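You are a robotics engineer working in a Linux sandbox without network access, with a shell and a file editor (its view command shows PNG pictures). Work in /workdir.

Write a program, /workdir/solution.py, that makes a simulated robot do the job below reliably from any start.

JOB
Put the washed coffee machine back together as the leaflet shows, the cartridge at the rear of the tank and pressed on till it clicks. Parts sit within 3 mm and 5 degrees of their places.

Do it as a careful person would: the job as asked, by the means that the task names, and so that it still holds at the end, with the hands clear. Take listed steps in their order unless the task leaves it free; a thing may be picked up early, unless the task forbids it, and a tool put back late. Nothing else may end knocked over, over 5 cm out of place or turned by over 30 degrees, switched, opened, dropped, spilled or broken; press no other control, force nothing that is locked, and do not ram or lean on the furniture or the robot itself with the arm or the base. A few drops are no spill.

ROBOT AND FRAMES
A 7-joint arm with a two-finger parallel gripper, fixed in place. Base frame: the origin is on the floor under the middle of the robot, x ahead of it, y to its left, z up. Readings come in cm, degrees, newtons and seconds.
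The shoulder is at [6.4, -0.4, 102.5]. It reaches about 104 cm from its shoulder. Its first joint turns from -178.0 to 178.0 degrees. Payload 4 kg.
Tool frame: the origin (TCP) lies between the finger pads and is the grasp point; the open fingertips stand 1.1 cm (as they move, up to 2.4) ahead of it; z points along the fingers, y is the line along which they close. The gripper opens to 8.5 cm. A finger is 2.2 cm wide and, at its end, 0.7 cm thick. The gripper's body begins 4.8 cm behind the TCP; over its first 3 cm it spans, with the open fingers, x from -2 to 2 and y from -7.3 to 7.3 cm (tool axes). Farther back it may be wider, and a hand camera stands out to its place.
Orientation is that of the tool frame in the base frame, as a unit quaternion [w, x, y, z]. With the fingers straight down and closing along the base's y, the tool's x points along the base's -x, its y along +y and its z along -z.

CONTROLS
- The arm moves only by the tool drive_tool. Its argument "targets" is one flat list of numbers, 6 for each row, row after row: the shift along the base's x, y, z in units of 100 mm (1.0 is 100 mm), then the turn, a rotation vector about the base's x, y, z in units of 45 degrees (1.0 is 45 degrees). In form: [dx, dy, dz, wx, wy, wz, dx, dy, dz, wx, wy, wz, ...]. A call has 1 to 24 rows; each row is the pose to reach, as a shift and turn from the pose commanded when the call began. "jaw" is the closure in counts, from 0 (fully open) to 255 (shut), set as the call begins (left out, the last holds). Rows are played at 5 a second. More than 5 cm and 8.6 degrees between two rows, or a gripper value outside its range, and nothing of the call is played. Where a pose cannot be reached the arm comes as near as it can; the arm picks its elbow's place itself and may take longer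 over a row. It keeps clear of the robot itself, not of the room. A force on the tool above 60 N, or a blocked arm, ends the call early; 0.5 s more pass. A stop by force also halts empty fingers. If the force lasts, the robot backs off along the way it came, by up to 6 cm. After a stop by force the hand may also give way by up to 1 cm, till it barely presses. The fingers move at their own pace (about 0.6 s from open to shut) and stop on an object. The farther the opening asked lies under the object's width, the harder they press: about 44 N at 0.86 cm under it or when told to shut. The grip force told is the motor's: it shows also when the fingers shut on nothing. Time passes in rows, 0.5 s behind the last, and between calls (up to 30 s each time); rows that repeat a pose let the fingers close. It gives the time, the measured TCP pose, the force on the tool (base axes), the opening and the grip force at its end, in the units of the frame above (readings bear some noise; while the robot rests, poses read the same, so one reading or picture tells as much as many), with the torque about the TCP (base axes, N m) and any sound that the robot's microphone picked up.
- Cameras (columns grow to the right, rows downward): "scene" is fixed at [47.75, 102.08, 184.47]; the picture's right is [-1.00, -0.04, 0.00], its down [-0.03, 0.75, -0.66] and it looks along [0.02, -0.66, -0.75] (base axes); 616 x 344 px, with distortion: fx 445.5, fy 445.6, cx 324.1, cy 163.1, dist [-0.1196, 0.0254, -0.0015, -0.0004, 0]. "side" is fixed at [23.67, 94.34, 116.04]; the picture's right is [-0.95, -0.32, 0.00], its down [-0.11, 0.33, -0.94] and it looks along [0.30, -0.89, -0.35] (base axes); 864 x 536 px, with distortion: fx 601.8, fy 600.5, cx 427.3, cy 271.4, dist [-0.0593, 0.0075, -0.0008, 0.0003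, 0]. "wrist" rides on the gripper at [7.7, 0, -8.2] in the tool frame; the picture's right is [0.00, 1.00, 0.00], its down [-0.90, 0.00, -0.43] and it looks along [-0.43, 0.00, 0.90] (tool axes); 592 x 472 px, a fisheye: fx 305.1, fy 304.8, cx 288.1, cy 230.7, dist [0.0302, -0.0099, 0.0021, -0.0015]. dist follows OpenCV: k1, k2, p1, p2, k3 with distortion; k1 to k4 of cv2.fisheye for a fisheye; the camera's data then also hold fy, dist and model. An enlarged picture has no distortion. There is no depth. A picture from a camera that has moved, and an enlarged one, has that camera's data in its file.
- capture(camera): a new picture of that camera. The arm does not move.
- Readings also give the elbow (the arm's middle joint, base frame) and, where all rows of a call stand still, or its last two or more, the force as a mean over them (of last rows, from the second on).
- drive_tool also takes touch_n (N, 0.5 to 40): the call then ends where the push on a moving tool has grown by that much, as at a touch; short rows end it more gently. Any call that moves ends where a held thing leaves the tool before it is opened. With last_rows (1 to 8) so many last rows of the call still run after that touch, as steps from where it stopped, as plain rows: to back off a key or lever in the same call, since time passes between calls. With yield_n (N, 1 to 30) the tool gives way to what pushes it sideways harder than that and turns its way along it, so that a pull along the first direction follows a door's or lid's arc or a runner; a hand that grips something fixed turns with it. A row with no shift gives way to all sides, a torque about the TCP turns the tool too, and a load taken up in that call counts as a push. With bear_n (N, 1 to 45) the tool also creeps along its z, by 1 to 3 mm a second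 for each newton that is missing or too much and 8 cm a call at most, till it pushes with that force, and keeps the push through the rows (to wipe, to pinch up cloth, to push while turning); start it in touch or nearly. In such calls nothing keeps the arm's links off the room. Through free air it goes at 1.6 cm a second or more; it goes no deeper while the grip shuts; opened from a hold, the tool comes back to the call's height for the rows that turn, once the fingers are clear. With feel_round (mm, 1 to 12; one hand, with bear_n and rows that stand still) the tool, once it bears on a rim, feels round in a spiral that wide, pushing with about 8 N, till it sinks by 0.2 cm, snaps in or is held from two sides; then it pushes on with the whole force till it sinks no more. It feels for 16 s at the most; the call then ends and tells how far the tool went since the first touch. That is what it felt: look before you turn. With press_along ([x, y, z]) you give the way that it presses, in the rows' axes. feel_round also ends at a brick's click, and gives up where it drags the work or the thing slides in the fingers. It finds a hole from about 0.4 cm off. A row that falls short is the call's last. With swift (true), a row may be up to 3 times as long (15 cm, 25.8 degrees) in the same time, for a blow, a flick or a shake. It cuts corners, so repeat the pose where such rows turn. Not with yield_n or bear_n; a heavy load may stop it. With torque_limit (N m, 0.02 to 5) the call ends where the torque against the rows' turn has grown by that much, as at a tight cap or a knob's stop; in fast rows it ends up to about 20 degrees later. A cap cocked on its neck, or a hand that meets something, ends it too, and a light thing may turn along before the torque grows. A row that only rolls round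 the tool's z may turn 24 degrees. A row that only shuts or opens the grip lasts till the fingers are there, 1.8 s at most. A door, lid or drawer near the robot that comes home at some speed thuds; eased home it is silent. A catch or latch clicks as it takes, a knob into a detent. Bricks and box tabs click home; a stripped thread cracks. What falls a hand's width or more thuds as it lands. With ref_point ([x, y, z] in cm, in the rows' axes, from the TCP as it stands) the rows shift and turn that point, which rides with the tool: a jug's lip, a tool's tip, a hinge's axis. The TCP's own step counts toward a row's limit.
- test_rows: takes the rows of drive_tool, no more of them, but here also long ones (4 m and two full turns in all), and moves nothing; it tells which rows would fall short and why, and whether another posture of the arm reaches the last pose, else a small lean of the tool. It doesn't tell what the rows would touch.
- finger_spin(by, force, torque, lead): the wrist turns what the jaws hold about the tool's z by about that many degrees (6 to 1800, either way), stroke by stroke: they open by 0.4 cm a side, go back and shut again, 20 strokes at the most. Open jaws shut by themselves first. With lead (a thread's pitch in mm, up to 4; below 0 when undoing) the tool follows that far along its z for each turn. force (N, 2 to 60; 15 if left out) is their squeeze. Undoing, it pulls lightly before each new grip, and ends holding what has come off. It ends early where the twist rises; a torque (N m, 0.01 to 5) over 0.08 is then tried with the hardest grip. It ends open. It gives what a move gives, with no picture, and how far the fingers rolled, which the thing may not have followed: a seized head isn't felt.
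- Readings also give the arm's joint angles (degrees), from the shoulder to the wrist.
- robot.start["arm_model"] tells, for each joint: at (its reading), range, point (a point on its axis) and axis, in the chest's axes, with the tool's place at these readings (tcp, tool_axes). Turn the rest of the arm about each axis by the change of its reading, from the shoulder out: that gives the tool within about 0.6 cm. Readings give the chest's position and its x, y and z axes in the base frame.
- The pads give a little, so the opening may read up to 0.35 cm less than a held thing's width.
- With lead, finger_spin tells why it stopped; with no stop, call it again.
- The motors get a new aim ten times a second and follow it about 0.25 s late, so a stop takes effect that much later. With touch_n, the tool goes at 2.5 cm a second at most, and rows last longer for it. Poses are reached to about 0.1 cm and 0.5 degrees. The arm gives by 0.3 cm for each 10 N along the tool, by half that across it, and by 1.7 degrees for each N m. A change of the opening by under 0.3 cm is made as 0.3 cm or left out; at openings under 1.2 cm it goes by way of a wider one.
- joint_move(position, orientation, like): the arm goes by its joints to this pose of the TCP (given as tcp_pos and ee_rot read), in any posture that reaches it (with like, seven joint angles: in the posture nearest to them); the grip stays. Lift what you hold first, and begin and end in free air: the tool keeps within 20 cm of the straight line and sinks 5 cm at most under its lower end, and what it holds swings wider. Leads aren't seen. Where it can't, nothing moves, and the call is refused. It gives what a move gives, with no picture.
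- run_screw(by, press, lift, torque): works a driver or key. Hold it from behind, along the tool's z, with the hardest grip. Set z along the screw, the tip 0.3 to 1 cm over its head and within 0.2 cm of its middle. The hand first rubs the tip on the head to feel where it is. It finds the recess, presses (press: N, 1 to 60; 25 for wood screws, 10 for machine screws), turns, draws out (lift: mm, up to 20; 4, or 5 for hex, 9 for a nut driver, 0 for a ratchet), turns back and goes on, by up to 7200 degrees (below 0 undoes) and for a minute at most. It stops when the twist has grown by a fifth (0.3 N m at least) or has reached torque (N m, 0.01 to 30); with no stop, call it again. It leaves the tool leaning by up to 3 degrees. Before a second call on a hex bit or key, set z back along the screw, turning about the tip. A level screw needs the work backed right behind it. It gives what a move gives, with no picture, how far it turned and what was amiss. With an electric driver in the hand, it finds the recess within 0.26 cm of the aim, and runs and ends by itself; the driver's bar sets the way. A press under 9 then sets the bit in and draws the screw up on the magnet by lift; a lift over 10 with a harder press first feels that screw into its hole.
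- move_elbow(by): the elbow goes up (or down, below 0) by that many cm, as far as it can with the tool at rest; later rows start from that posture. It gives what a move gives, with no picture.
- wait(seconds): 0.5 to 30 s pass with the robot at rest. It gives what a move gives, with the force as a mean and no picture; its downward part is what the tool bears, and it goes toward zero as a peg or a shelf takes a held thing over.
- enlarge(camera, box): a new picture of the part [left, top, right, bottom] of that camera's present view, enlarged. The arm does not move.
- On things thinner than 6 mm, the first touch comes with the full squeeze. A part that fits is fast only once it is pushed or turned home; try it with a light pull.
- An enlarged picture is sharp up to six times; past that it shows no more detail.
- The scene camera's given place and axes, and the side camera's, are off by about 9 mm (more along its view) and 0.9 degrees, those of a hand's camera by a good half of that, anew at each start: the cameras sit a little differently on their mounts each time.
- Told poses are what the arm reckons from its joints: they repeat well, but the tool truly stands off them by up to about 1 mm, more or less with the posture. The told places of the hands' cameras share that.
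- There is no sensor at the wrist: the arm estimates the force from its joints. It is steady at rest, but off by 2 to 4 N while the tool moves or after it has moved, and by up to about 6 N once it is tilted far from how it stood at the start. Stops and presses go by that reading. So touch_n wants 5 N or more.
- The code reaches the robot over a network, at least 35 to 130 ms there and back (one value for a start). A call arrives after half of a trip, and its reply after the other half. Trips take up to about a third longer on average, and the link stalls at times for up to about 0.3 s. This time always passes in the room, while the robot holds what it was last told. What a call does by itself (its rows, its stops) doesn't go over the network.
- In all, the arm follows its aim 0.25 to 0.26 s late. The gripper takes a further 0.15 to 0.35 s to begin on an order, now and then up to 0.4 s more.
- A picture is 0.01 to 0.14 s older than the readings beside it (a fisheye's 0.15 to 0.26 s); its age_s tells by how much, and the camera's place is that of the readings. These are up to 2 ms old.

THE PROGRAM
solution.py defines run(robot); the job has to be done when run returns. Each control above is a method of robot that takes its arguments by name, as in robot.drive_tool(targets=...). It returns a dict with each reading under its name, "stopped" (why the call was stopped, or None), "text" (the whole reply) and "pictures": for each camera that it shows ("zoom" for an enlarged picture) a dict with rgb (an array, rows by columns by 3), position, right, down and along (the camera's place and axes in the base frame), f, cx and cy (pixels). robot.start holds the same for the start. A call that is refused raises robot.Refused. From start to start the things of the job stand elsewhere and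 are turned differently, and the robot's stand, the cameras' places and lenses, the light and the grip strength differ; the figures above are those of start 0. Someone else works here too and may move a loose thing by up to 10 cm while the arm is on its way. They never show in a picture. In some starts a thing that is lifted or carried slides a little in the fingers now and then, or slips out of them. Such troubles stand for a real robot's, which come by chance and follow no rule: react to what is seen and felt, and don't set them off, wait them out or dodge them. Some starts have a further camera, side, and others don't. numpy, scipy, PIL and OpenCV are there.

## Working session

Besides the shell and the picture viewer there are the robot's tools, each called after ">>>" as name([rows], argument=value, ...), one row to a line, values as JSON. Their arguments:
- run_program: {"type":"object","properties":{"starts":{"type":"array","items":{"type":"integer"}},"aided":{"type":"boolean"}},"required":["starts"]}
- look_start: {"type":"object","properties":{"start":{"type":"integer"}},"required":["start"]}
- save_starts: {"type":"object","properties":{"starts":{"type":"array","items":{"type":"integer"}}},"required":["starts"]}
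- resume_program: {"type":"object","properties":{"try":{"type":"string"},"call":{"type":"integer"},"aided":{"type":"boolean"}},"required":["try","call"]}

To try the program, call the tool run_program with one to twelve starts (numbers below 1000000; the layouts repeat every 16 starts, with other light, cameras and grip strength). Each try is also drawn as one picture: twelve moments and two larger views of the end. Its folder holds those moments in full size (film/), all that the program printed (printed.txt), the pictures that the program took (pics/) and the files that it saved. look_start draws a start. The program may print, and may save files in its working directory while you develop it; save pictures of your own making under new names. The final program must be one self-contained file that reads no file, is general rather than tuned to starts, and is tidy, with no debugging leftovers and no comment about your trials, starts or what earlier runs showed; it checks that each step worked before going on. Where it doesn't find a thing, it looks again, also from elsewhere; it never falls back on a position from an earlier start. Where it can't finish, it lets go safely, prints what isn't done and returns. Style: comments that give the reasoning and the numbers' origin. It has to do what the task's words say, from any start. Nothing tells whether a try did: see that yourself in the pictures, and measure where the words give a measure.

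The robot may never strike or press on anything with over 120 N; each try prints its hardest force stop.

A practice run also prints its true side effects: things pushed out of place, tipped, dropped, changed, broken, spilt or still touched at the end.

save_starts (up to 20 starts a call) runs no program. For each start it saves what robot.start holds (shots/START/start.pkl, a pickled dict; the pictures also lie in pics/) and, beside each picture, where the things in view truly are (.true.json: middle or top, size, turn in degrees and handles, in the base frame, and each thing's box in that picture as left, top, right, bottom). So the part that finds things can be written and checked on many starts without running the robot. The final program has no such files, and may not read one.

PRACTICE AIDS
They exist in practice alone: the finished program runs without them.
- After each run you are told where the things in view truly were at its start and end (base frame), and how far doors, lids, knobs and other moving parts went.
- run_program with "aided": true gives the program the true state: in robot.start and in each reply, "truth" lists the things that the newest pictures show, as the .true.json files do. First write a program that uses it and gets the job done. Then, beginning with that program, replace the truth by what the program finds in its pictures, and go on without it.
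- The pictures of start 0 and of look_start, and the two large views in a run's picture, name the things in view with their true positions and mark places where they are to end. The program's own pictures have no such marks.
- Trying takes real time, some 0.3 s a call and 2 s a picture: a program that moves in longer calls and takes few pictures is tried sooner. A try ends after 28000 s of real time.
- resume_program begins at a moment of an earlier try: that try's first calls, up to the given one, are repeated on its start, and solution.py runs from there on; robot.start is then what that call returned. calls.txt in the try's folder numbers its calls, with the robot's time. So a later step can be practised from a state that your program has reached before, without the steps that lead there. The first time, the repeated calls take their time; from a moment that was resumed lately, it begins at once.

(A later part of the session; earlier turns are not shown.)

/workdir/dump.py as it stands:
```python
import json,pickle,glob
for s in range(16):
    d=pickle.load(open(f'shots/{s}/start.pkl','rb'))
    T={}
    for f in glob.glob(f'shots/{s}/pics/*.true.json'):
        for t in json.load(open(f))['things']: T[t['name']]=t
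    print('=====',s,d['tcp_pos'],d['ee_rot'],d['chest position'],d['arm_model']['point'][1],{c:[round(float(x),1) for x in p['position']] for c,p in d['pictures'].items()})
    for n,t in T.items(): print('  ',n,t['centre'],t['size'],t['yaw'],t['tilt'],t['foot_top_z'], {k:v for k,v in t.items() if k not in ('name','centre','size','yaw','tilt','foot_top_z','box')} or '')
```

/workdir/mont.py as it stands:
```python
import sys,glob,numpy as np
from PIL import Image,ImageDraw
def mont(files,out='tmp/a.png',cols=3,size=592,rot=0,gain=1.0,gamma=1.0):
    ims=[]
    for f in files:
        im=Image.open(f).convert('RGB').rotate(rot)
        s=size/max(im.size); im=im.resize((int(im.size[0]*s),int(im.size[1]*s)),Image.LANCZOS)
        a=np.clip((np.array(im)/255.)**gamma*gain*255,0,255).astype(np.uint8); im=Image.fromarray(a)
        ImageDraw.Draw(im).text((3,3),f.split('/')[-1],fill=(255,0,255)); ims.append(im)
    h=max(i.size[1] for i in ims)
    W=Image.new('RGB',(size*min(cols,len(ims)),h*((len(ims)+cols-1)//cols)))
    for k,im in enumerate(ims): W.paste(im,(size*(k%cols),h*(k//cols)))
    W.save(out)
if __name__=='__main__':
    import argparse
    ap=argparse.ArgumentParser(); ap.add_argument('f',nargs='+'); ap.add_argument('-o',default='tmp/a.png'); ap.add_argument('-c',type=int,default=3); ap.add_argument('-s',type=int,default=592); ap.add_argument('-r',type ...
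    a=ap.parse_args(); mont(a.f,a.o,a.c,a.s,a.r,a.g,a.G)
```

View /workdir/tmp/a.png

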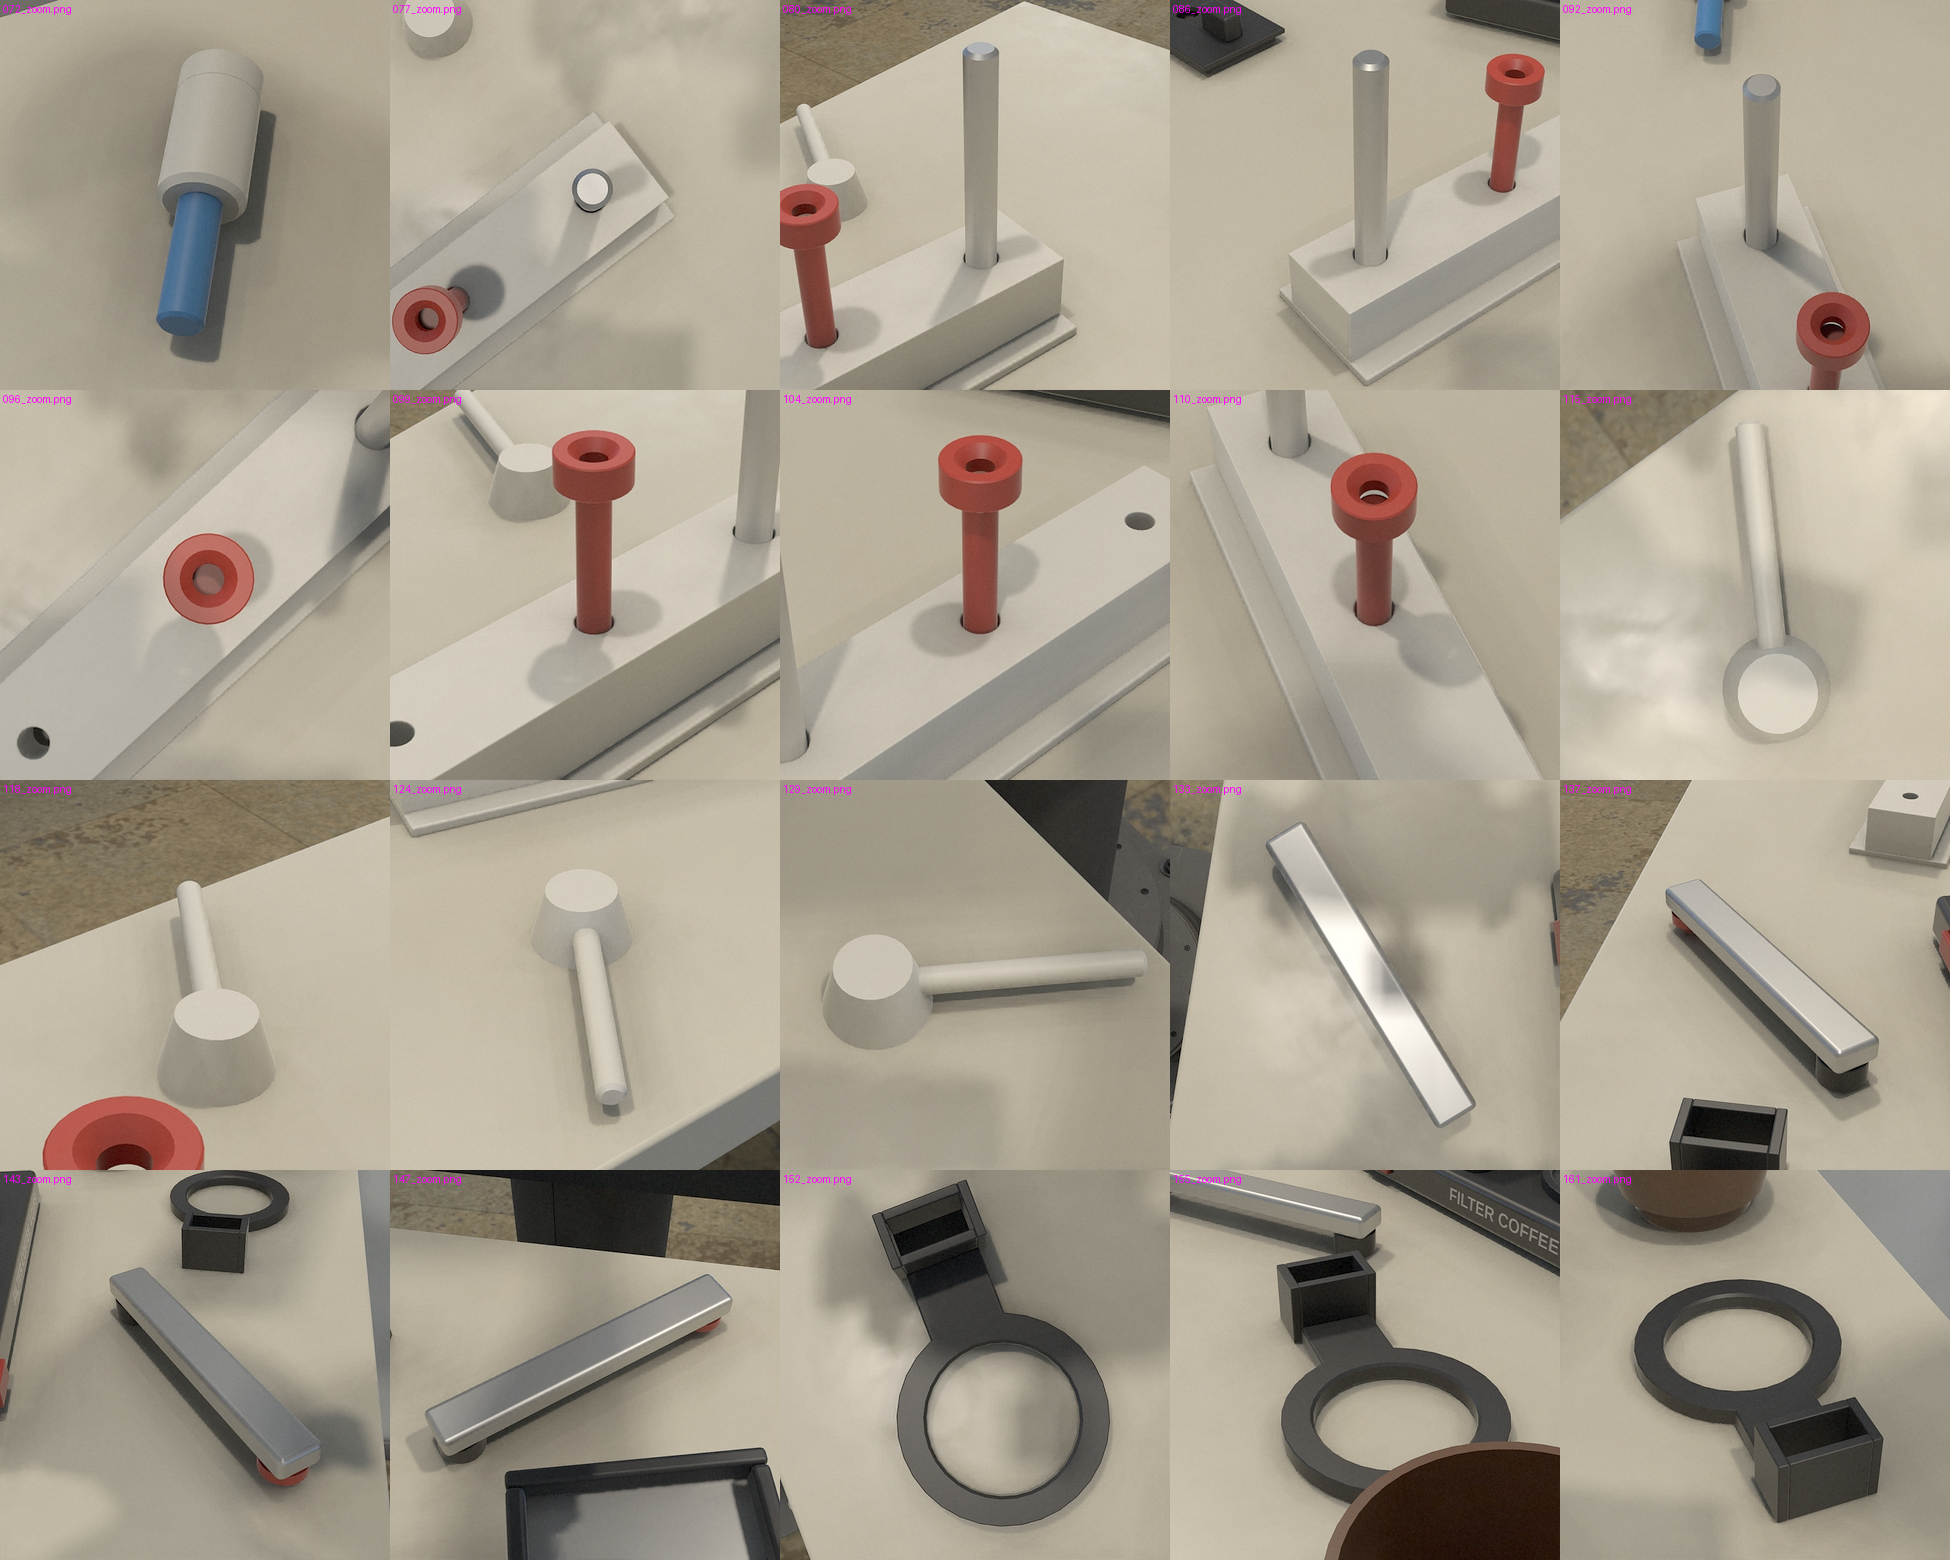

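View /workdir/tmp/b.png

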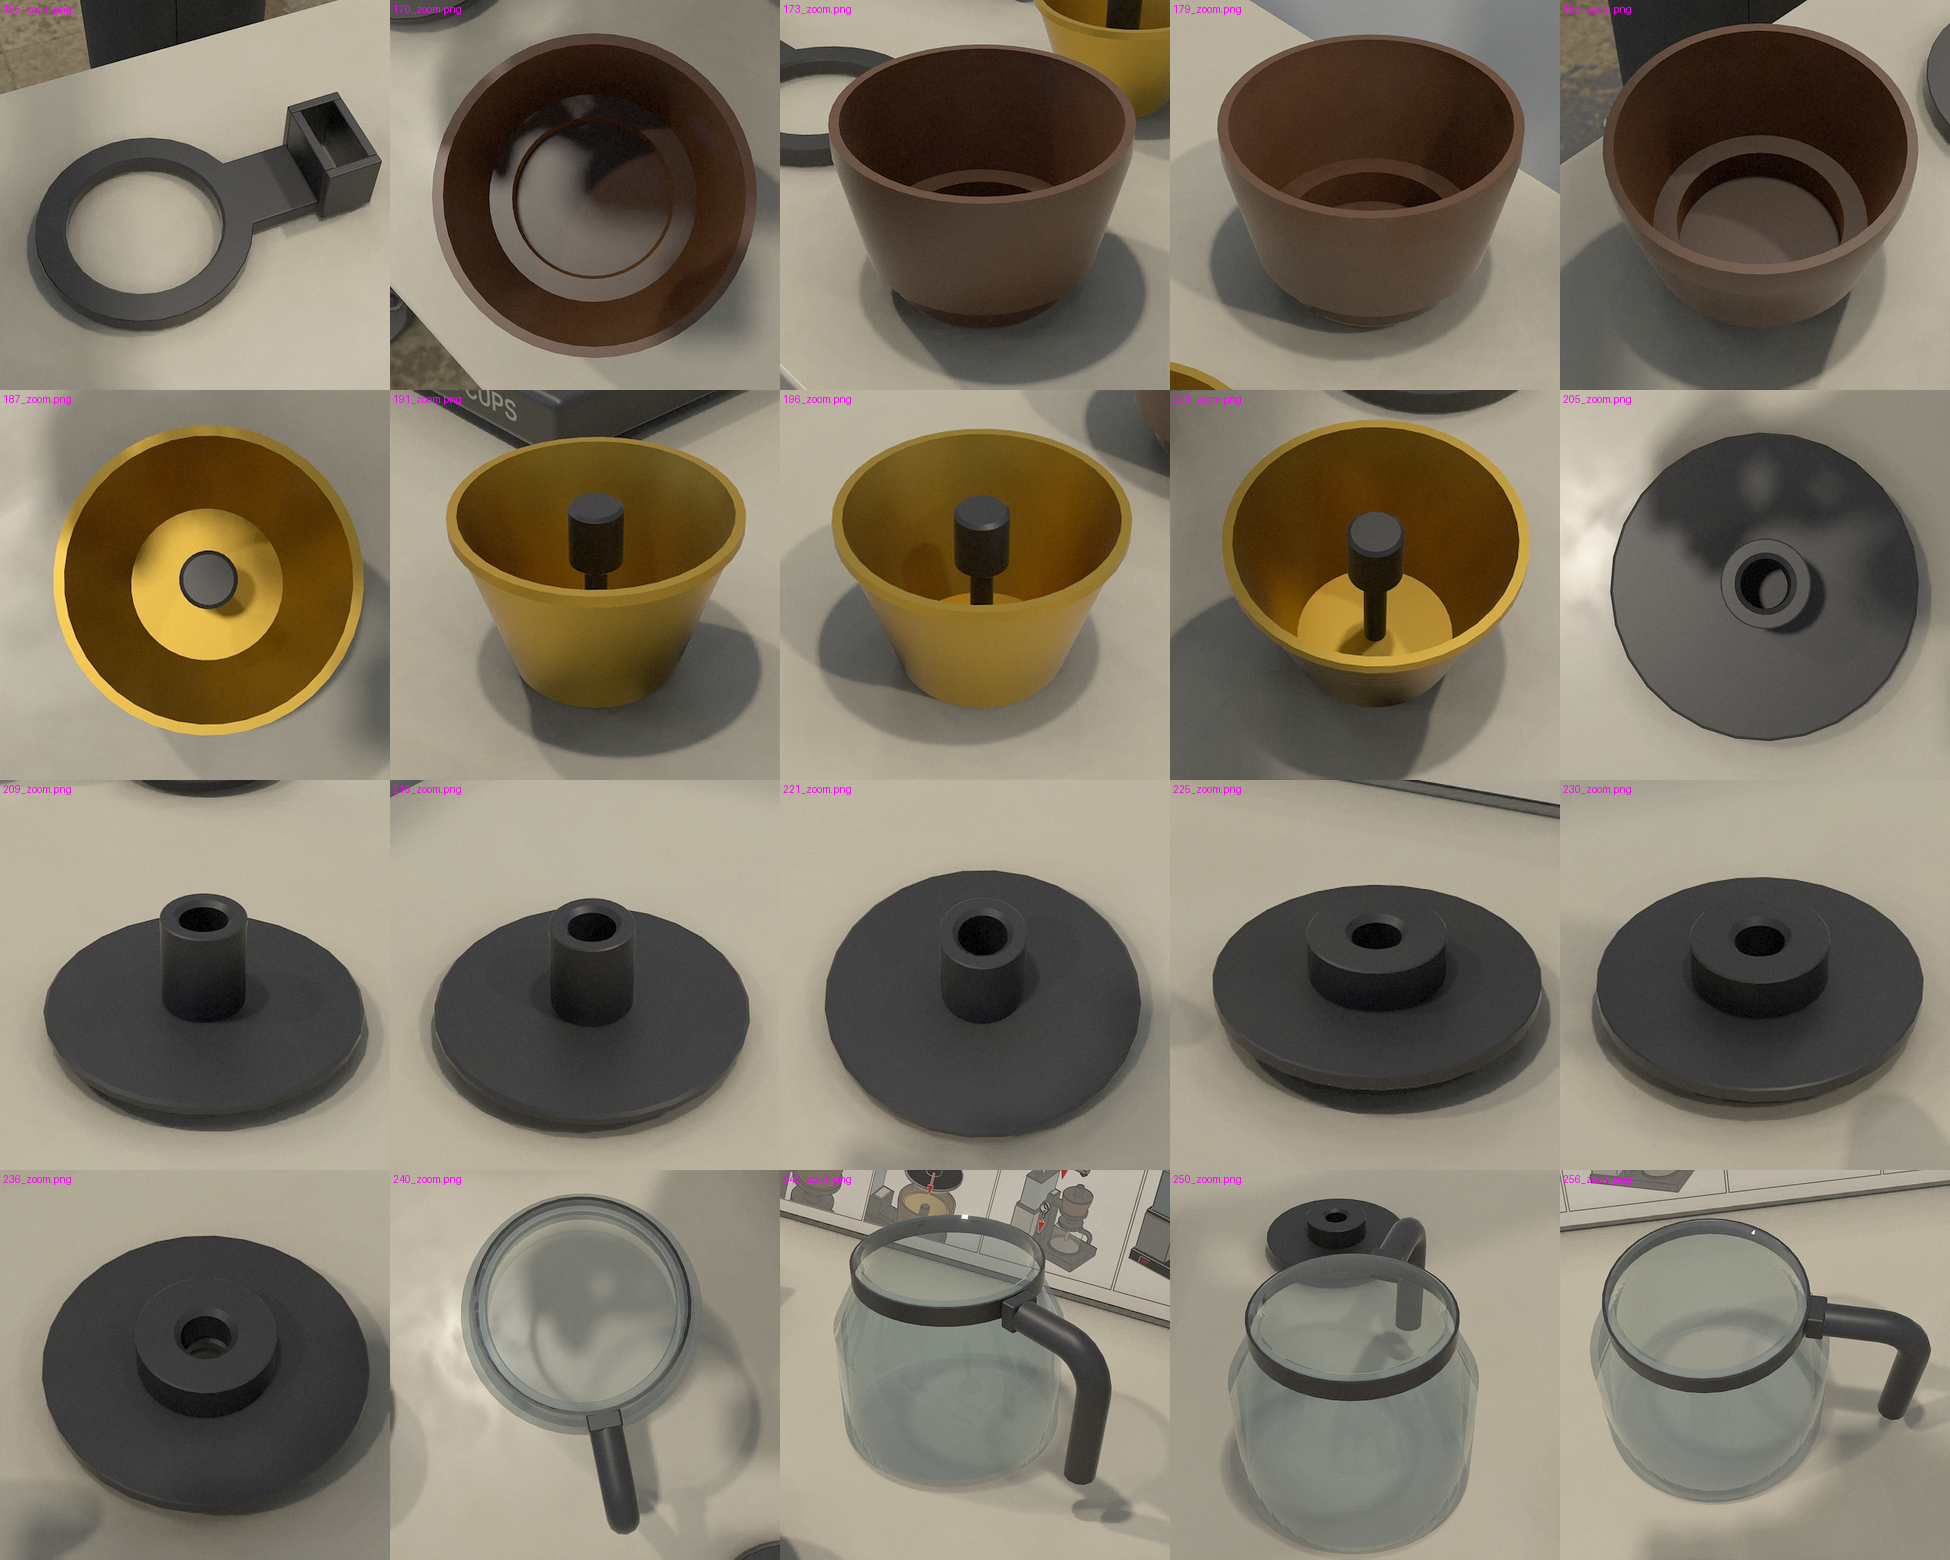

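```bash
cd /workdir; mkdir -p src dev
cat > src/a_geometry.py <<'E'
import numpy as np
import cv2
from scipy.spatial import ConvexHull
from scipy.spatial.transform import Rotation

# ----------------------------------------------------------------------------------------
# Poses: 4 x 4 matrices, lengths in cm, angles in degrees.
# ----------------------------------------------------------------------------------------
X, Y, Z = np.eye(3)


def unit(v):
    v = np.asarray(v, float)
    return v / np.maximum(np.linalg.norm(v, axis=-1, keepdims=True), 1e-12)


def wrap(angle):
    return (angle + 180.0) % 360.0 - 180.0


def shift(*v):
    T = np.eye(4)
    T[:3, 3] = v[0] if len(v) == 1 else v
    return T


def turn(axis, angle):
    """Rotation about a unit axis through the origin (Rodrigues' formula)."""
    x, y, z = axis
    K = np.array([[0, -z, y], [z, 0, -x], [-y, x, 0]], float)
    a = np.radians(angle)
    T = np.eye(4)
    T[:3, :3] += np.sin(a) * K + (1 - np.cos(a)) * K @ K
    return T


def twist(v):
    """The pose given by a shift (first three numbers) and a rotation vector (last three)."""
    angle = np.linalg.norm(v[3:])
    T = turn(np.asarray(v[3:]) / angle, angle) if angle > 1e-12 else np.eye(4)
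    T[:3, 3] = v[:3]
    return T


def rotvec(T):
    return Rotation.from_matrix(T[:3, :3]).as_rotvec(degrees=True)


def frame(origin, x, y, z):
    T = shift(origin)
    T[:3, :3] = Rotation.from_matrix(np.column_stack([x, y, z])).as_matrix()
    return T


def inv(T):
    out = np.eye(4)
    out[:3, :3] = T[:3, :3].T
    out[:3, 3] = -T[:3, :3].T @ T[:3, 3]
    return out


def apply(T, points):
    return np.asarray(points, float) @ T[:3, :3].T + T[:3, 3]


def heading(v):
    return np.degrees(np.arctan2(v[1], v[0]))


def angle_between(a, b):
    return np.degrees(np.arccos(np.clip(np.dot(unit(a), unit(b)), -1, 1)))


# ----------------------------------------------------------------------------------------
# Solids. Each has a mesh (to predict its edges in a picture) and a distance function (to
# keep the hand off it).
# ----------------------------------------------------------------------------------------
class Box:
    """A box between the given x, y and z bounds, with edges rounded by `radius`."""

    def __init__(self, x, y, z, colour=None, radius=0.0, place=np.eye(4)):
        bounds = np.array([(-b, b) if np.isscalar(b) else b for b in (x, y, z)], float)
        self.place = place @ shift(bounds.mean(1))
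        self.half = np.abs(bounds[:, 1] - bounds[:, 0]) / 2
        self.colour, self.radius = colour, radius

    def mesh(self):
        signs = np.array([(i, j, k) for i in (-1, 1) for j in (-1, 1) for k in (-1, 1)])
        # Three steps to a quarter circle follow a rounded edge within 3 % of its radius.
        c, s = np.cos(np.pi / 6), 0.5
        ball = np.array([(1, 0, 0), (0, 1, 0), (0, 0, 1), (c, s, 0), (s, c, 0), (c, 0, s), (s, 0, c),
                         (0, c, s), (0, s, c), unit([1, 1, 1])] if self.radius else [(0, 0, 0)], float)
        corners = self.half - self.radius + self.radius * ball
        points = (signs[:, None] * corners).reshape(-1, 3)
        faces = ConvexHull(points).simplices
        a, b, c = points[faces.T]
        inward = np.sum(np.cross(b - a, c - a) * a, 1) < 0
        faces[inward] = faces[inward, ::-1]
        return apply(self.place, points), faces

    def distance(self, points):
        q = np.abs(apply(inv(self.place), points)) - self.half + self.radius
        return np.linalg.norm(np.maximum(q, 0), axis=-1) + np.minimum(q.max(-1), 0) - self.radius


class Lathe:
    """A turned shape: a closed outline of (radius, height) pairs, counter-clockwise."""

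    def __init__(self, outline, colour=None, place=np.eye(4)):
        self.outline, self.colour, self.place = np.array(outline, float), colour, place

    def mesh(self, n=32):
        a = np.arange(n) * 2 * np.pi / n
        r, z = self.outline.T[:, :, None]
        points = np.stack([r * np.cos(a), r * np.sin(a), z + 0 * a], -1).reshape(-1, 3)
        index = np.arange(len(points)).reshape(-1, n)
        index = np.where(r == 0, index[:, :1], index)
        p, q = index, np.roll(index, -1, 1)
        s, t = np.roll(p, -1, 0), np.roll(q, -1, 0)
        faces = np.concatenate([np.stack([p, q, t], -1), np.stack([p, t, s], -1)]).reshape(-1, 3)
        return apply(self.place, points), faces[np.all(faces != np.roll(faces, 1, 1), 1)]

    def distance(self, points):
        local = apply(inv(self.place), points)
        r, z = np.hypot(local[..., 0], local[..., 1]), local[..., 2]
        nearest, inside = np.full(r.shape, np.inf), np.zeros(r.shape, bool)
        for (r0, z0), (r1, z1) in zip(self.outline, np.roll(self.outline, -1, 0)):
            if r0 == r1 == 0:
                continue
            dr, dz = r1 - r0, z1 - z0
            u = np.clip(((r - r0) * dr + (z - z0) * dz) / (dr * dr + dz * dz), 0, 1)
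            nearest = np.minimum(nearest, np.hypot(r - r0 - u * dr, z - z0 - u * dz))
            if dz:
                inside ^= ((z0 > z) != (z1 > z)) & (r < r0 + (z - z0) * dr / dz)
        return np.where(inside, -nearest, nearest)


def rod(radius, z0, z1, colour=None, bevel=0.0, place=np.eye(4)):
    side = [(radius - bevel, z0), (radius, z0 + bevel), (radius, z1 - bevel), (radius - bevel, z1)]
    return Lathe([(0, z0)] + (side if bevel else side[1:3]) + [(0, z1)], colour, place)


def ring(inner, outer, z0, z1, colour=None, place=np.eye(4)):
    return Lathe([(inner, z0), (outer, z0), (outer, z1), (inner, z1)], colour, place)


def along(a, b):
    """A frame at a whose z points to b, for two points with the same y."""
    d = np.subtract(b, a)
    return shift(a) @ turn(Y, np.degrees(np.arctan2(d[0], d[2])))


def walls(x, y, z, thickness, colour=None, radius=0.0, place=np.eye(4)):
    """Four walls round a rectangle of the inner half widths x and y."""
    return ([Box(x + thickness, (s * y, s * (y + thickness)), z, colour, radius, place) for s in (-1, 1)]
            + [Box((s * x, s * (x + thickness)), y + radius, z, colour, radius, place) for s in (-1, 1)])


class Model:
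    """A thing made of solids. `hull`, if given, stands for it in the distance function."""

    def __init__(self, solids, hull=None):
        self.hull = hull or solids
        points, faces, colours, count = [], [], [], 0
        for solid in solids:
            p, f = solid.mesh()
            points.append(p)
            faces.append(f + count)
            colours += [solid.colour] * len(f)
            count += len(p)
        self.points, self.faces = np.concatenate(points), np.concatenate(faces)
        self.colours = np.array(colours)
        a, b, c = self.points[self.faces.T]
        self.normals = unit(np.cross(b - a, c - a))
        self.areas = np.linalg.norm(np.cross(b - a, c - a), axis=1) / 2
        low, high = self.points.min(0), self.points.max(0)
        self.middle = (low + high) / 2
        self.reach = np.linalg.norm(self.points - self.middle, axis=1).max()
        # Every edge of a closed mesh occurs twice, so sorting pairs up its two faces.
        pairs = np.sort(np.stack([self.faces, np.roll(self.faces, -1, 1)], -1).reshape(-1, 2), 1)
        order = np.lexsort(pairs.T)
        edges, sides = pairs[order[::2]], (order // 3).reshape(-1, 2)
        bend = np.sum(self.normals[sides[:, 0]] * self.normals[sides[:, 1]], 1)
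        self.edges, self.sides = edges[bend < 0.9999], sides[bend < 0.9999]
        self.sharp = bend[bend < 0.9999] < np.cos(np.radians(40))

    def distance(self, points):
        return np.min([solid.distance(points) for solid in self.hull], 0)

    def surface(self, count):
        """Points spread evenly over the surface, and the faces they lie on."""
        face = np.searchsorted(np.cumsum(self.areas), (np.arange(count) + 0.5) / count * self.areas.sum())
        # Multiples of two irrational numbers fill a triangle more evenly than random ones.
        u = np.arange(count)[:, None] * [0.7548777, 0.5698403] % 1
        u = np.where(u.sum(1, keepdims=True) > 1, 1 - u, u)
        a, b, c = self.points[self.faces[face].T]
        return a + u[:, :1] * (b - a) + u[:, 1:] * (c - a), face

    def facing(self, eye):
        return np.sum(self.normals * (eye - self.points[self.faces[:, 0]]), 1) > 0

    def hides(self, eye, points, slack=0.03):
        """Which points lie behind this thing by more than the slack, seen from the eye."""
        rays = points - eye
        length = np.linalg.norm(rays, axis=1)
        u = np.clip(rays @ (self.middle - eye) / length ** 2, 0, 1)
        near = np.linalg.norm(eye + u[:, None] * rays - self.middle, axis=1) < self.reach
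        out = np.zeros(len(points), bool)
        if near.any():
            # Written in a triangle's three corner rays, a ray that passes through it has three
            # positive weights, and their sum is its length in units of the way to the triangle.
            corners = self.points[self.faces[self.facing(eye)]] - eye
            corners = corners[np.abs(np.linalg.det(corners)) > 1e-9]
            inverse = np.linalg.inv(corners).transpose(2, 1, 0).astype(np.float32)
            w = [rays[near].astype(np.float32) @ m for m in inverse]
            out[near] = np.any((w[0] > 0) & (w[1] > 0) & (w[2] > 0)
                               & (w[0] + w[1] + w[2] > 1 + slack / length[near, None]), 1)
        return out

    def contour(self, eye, spacing):
        """Points on the outlines and sharp edges seen from the eye. With each come the edge's
        direction, the way across it that leads off its visible face, and that face."""
        front = self.facing(eye)[self.sides]
        drawn = np.flatnonzero((front[:, 0] != front[:, 1]) | (self.sharp & front.all(1)))
        a, b = self.points[self.edges[drawn].T]
        # Edges are measured as the eye sees them, so those seen end-on get few points.
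        length = np.linalg.norm(np.cross(b - a, unit((a + b) / 2 - eye)), axis=1)
        ends = np.cumsum(length)
        s = np.arange(spacing / 2, ends[-1], spacing)
        k = np.searchsorted(ends, s)
        u = 1 - (ends[k] - s) / length[k]
        points, tangent, edge = a[k] + u[:, None] * (b - a)[k], unit(b - a)[k], drawn[k]
        face = self.sides[edge, np.where(front[edge, 0], 0, 1)]
        out = unit(np.cross(tangent, points - eye))
        out *= np.sign(np.sum(out * (points - self.points[self.faces[face]].mean(1)), 1))[:, None]
        seen = ~self.hides(eye, points + 0.01 * out)
        return dict(points=points[seen], tangent=tangent[seen], out=out[seen], face=face[seen],
                    outline=~front[edge[seen]].all(1), edge=edge[seen], u=u[seen])
E
cat > dev/dims.py <<'E'
# parametric models for measuring
import sys; sys.path.insert(0,'/workdir/src')
from a_geometry import *
class D(dict):
    def __call__(s,k,v):
        if k not in s: s[k]=v
        return s[k]
def machine(d):
    tx=d('tx',-8.5); bz=d('bz',2.2); tz=d('tz',11.0); px=d('px',-3.0); cz=d('cz',14.2)
    return [Box(d('bx',12.5),d('by',7),(d('b0',0.2),bz),'dark',d('br',0.3)),
      Box(d('twx',3.5),d('twy',6.1),(bz-.4,tz),'steel',d('tr',0.3),shift(tx,0,0)),
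      *walls(d('rx',3.0),d('ry',5.6),(tz,d('rz',12.0)),d('rt',0.5),'dark',d('rr',0.12),shift(tx,0,0)),
      Box((d('c0',-5),d('c1',-1.4)),d('cy',2.2),(bz-.4,cz),'dark',d('cr',0.3)),
      Box(d('pw',0.7),d('py',1.4),(cz-.4,17.0),'steel',d('pr',0.2),shift(px,0,0)),
      ring(d('pi',4.8),d('po',5.25),bz,d('pz',2.8),'dark',shift(d('plx',5.0),0,0)),
      ring(d('si',0.5),d('so',0.9),bz,d('sz',5.0),'dark',shift(d('sx',-2.2),d('sy',-5.0),0)),
      Box((d('w0',-10),d('w1',-7.8)),(d('wy',-7.4),-6.9),(d('wz0',0.7),d('wz1',1.7)),'red',0.1)]
def tank(d): return [Box(d('x',2.9),d('y',5.5),(0,d('z',10)),'teal',d('r',0.3))]
def tank_lid(d):
    z0=d('z0',0.5); z1=d('z1',0.8)
    return [Box(d('x',2.9),d('y',5.5),(z0,z1),'dark'),Box(d('lx',2.5),d('ly',5.1),(0,z0),'dark')]+[Box(d('tx',0.6),(s*d('t0',2.2),s*d('t1',4.6)),(z1-.2,d('tz',2.5)),'dark',d('tr',0.2)) for s in (-1,1)]+[ring(d('h',0.75),1.0,z0,z1+0.001,'dark')]
def cartridge(d):
    b=d('b',0.15)
    return [Lathe([(0,0),(d('r0',1.25),0),(d('r',1.3),0.05),(d('r',1.3),d('z',4.7)-b),(d('r',1.3)-b,d('z',4.7)),(0,d('z',4.7))],'white'),rod(d('hr',0.65),4.0,d('top',8.7),'blue',d('hb',0.1))]
def pipe(d): return [rod(d('r',0.6),0,11.7,'steel',d('b',0.15))]
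def tube(d): return [rod(d('r',0.5),0,d('z',7.3),'red',0.1),Lathe([(0.4,d('z',7.3)),(d('R',1.1),d('z',7.3)),(d('R',1.1),8.5),(d('ri',0.7),8.5),(d('rj',0.4),d('zj',8.1))],'red')]
def block(d): return [Box(d('fx',9.5),d('fy',3),(0,d('fz',0.4)),'white',0.05),Box(d('x',9),d('y',2),(0.3,3.2),'white'),ring(d('h',0.5),1.0,0.4,3.201,'white',shift(d('hx',7),0,0))]
def scoop(d):
    # upright frame: z along the handle from its tip, the bowl opens to -y
    return [rod(d('r',0.4),0,d('L',6.5),'white',0.1,shift(0,d('hy',0.0),0)),Lathe([(0,-0.9),(d('r0',1.15),-0.9),(d('r1',1.6),0.9),(0,0.9)],'white',shift(0,0,d('c',7.7))@turn(X,90))]
def arm(d):
    z=d('z',1.2)
    return [Box((d('x0',-1.1),d('x1',14.6)),d('y',1.1),(z,2.4),'steel',d('r',0.25)),ring(0.65,d('sr',1.05),0,z,'dark'),
            Lathe([(0,0),(d('n0',0.55),0),(d('n0',0.55),d('nz',0.6)),(d('n1',1.0),d('nz',0.6)),(d('n1',1.0),z),(0,z)],'red',shift(d('nx',13.5),0,0))]
def bracket(d):
    t=d('t',0.8); c=d('c',8.0)
    return walls(d('ix',0.8),d('iy',1.5),(0,d('h',2.8)),d('w',0.35),'dark')+[Box((1.1,4.5),d('ay',1.5),(0,t),'dark'),
       Lathe([(d('ri',3.0),0),(d('ro',4.3),0),(d('ro',4.3),t),(d('rc',3.2),t),(d('ri',3.0),t-d('cz',0.3))],'dark',shift(c,0,0))]
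def basket(d):
    return [Lathe([(0,0),(d('r0',2.8),0),(d('r1',2.85),d('z1',1.0)),(d('r2',3.5),d('z1',1.0)),(d('r3',4.5),6),(d('r4',4.2),6),(d('r5',3.3),d('z5',1.3)),(d('r6',2.6),d('z5',1.3)),(d('r7',2.55),d('z7',0.3)),(0,d('z7',0.3))],'brown')]
def mesh(d):
    zt=d('zt',4.4)
    return [Lathe([(0,0),(d('r0',2.2),0),(d('r1',3.5),d('z1',4.1)),(d('r2',3.65),d('z1',4.1)),(d('r2',3.65),zt),(d('r4',3.4),zt),(d('r5',2.05),d('z5',0.2)),(0,d('z5',0.2))],'gold'),
       rod(d('sr',0.3),0.2,3.4,'dark'),rod(d('kr',0.7),d('k0',3.2),d('k1',4.7),'dark',0.1)]
def blid(d):
    return [Lathe([(d('hi',0.7),0),(d('r0',3.9),0),(d('r0',3.9),d('z0',0.6)),(d('R',4.6),d('z0',0.6)),(d('R',4.6),d('z1',0.9)),(d('kr',1.2),d('z2',1.0)),(d('kr',1.2),3.7),(d('hc',0.85),3.7),(d('hi',0.7),3.5)],'dark')]
def jlid(d):
    return [Lathe([(d('hi',0.55),0),(d('r0',3.1),0),(d('r0',3.1),d('z0',0.7)),(d('R',3.78),d('z0',0.7)),(d('R',3.78),d('z1',1.1)),(d('kr',1.55),d('z2',1.15)),(d('kr',1.55),2.2),(d('hc',0.75),2.2),(d('hi',0.55),2.0)],'dark')]
def jug(d):
    hr=d('hr',0.55); hz=d('hz',7.3)
    P=[(4.2,0,hz),(d('p1x',6.6),0,d('p1z',7.2)),(d('p2x',7.6),0,d('p2z',6.6)),(d('p3x',7.95),0,d('p3z',5.5)),(d('p4x',7.9),0,d('p4z',2.0))]
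    return [Lathe([(0,0),(d('r0',4.55),0),(d('r1',4.6),d('z1',5.0)),(3.7,d('z2',7.2)),(0,d('z2',7.2))],'glass'),ring(d('bi',3.6),d('bo',3.75),d('b0',7.2),d('b1',8.0),'dark'),
      Box((3.7,d('mx',4.4)),d('my',0.6),(d('m0',6.8),d('m1',8.0)),'dark')]+[rod(hr,0,np.linalg.norm(np.subtract(b,a)),'dark',0,along(a,b)) for a,b in zip(P,P[1:])]
E
cat > dev/util.py <<'E'
import sys,json,glob; sys.path.insert(0,'/workdir/src')
from a_geometry import *
from PIL import Image
def loadpic(f):
    j=json.load(open(f.replace('.png','.json'))); j['rgb']=np.array(Image.open(f).convert('RGB')); j['file']=f; return j
def campose(j): return frame(j['position'],j['right'],j['down'],j['along'])
def truth(s):
    T={}
    for f in glob.glob(f'/workdir/shots/{s%16}/pics/*.true.json'):
        for t in json.load(open(f))['things']: T[t['name']]=t
    return T
E
cat > dev/overlay0.py <<'E'
from util import *
import dims,pickle,os
T=truth(2); T['drying block']=dict(centre=[45.4,28.8,75.6],yaw=-102)
def P(n,dx=0,z=74,dy=0):
    t=T[n]; return shift(t['centre'][0],t['centre'][1],z)@turn(Z,t['yaw'])@shift(dx,dy,0)
parts={'machine':P('coffee machine'),'tank':P('water tank'),'tank_lid':P('tank lid'),'cartridge':P('filter cartridge',z=75.3)@turn(Z,0)@turn(Y,90)@shift(0,0,-4.35),
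 'pipe':P('riser pipe',z=74.4),'tube':P('mixing tube',z=74.4),'block':P('drying block'),'scoop':P('coffee scoop',z=74.9)@turn(X,90)@shift(0,0,-4.65),'arm':P('outlet arm',-6.75),
 'bracket':P('basket bracket',-5.55),'basket':P('filter basket'),'mesh':P('mesh filter'),'blid':P('basket lid'),'jlid':P('jug lid'),'jug':P('coffee jug',-1.95)}
files=sorted(glob.glob('/workdir/runs/005_start2/pics/*zoom.png'))
def draw(f,poses,models,mount=np.eye(4),sc=2):
    j=loadpic(f); C=campose(j)@mount
    im=cv2.resize(((j['rgb']/255.)**0.7*255).astype(np.uint8),None,fx=sc,fy=sc,interpolation=cv2.INTER_CUBIC)
    for n,Tp in poses.items():
        M=inv(C)@Tp; 
        if M[2,3]<5: continue
        eye=inv(M)[:3,3]
        c=models[n].contour(eye,M[2,3]/j['f']*4); p=apply(M,c['points']); uv=p[:,:2]/p[:,2:]*j['f']+[j['cx'],j['cy']]
        for (u,v),o in zip((uv+.5)*sc-.5,c['outline']):
            if 0<u<2000 and 0<v<2000: cv2.circle(im,(int(round(u)),int(round(v))),1,(0,255,0) if o else (255,0,255),-1)
    return im
if __name__=='__main__':
    models={n:Model(getattr(dims,n)(dims.D())) for n in parts}
    ims=[draw(files[i],parts,models,sc=1) for i in (0,1,3,5,10,20,24,26,30,33,43,49)]
    Image.fromarray(np.vstack([np.hstack(ims[i:i+4]) for i in range(0,12,4)])).resize((1920,1440)).save('/workdir/tmp/a.png')
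E
cd dev && time python3 overlay0.py
```

```text
real	0m3.021s
user	0m3.677s
sys	0m0.266s
```

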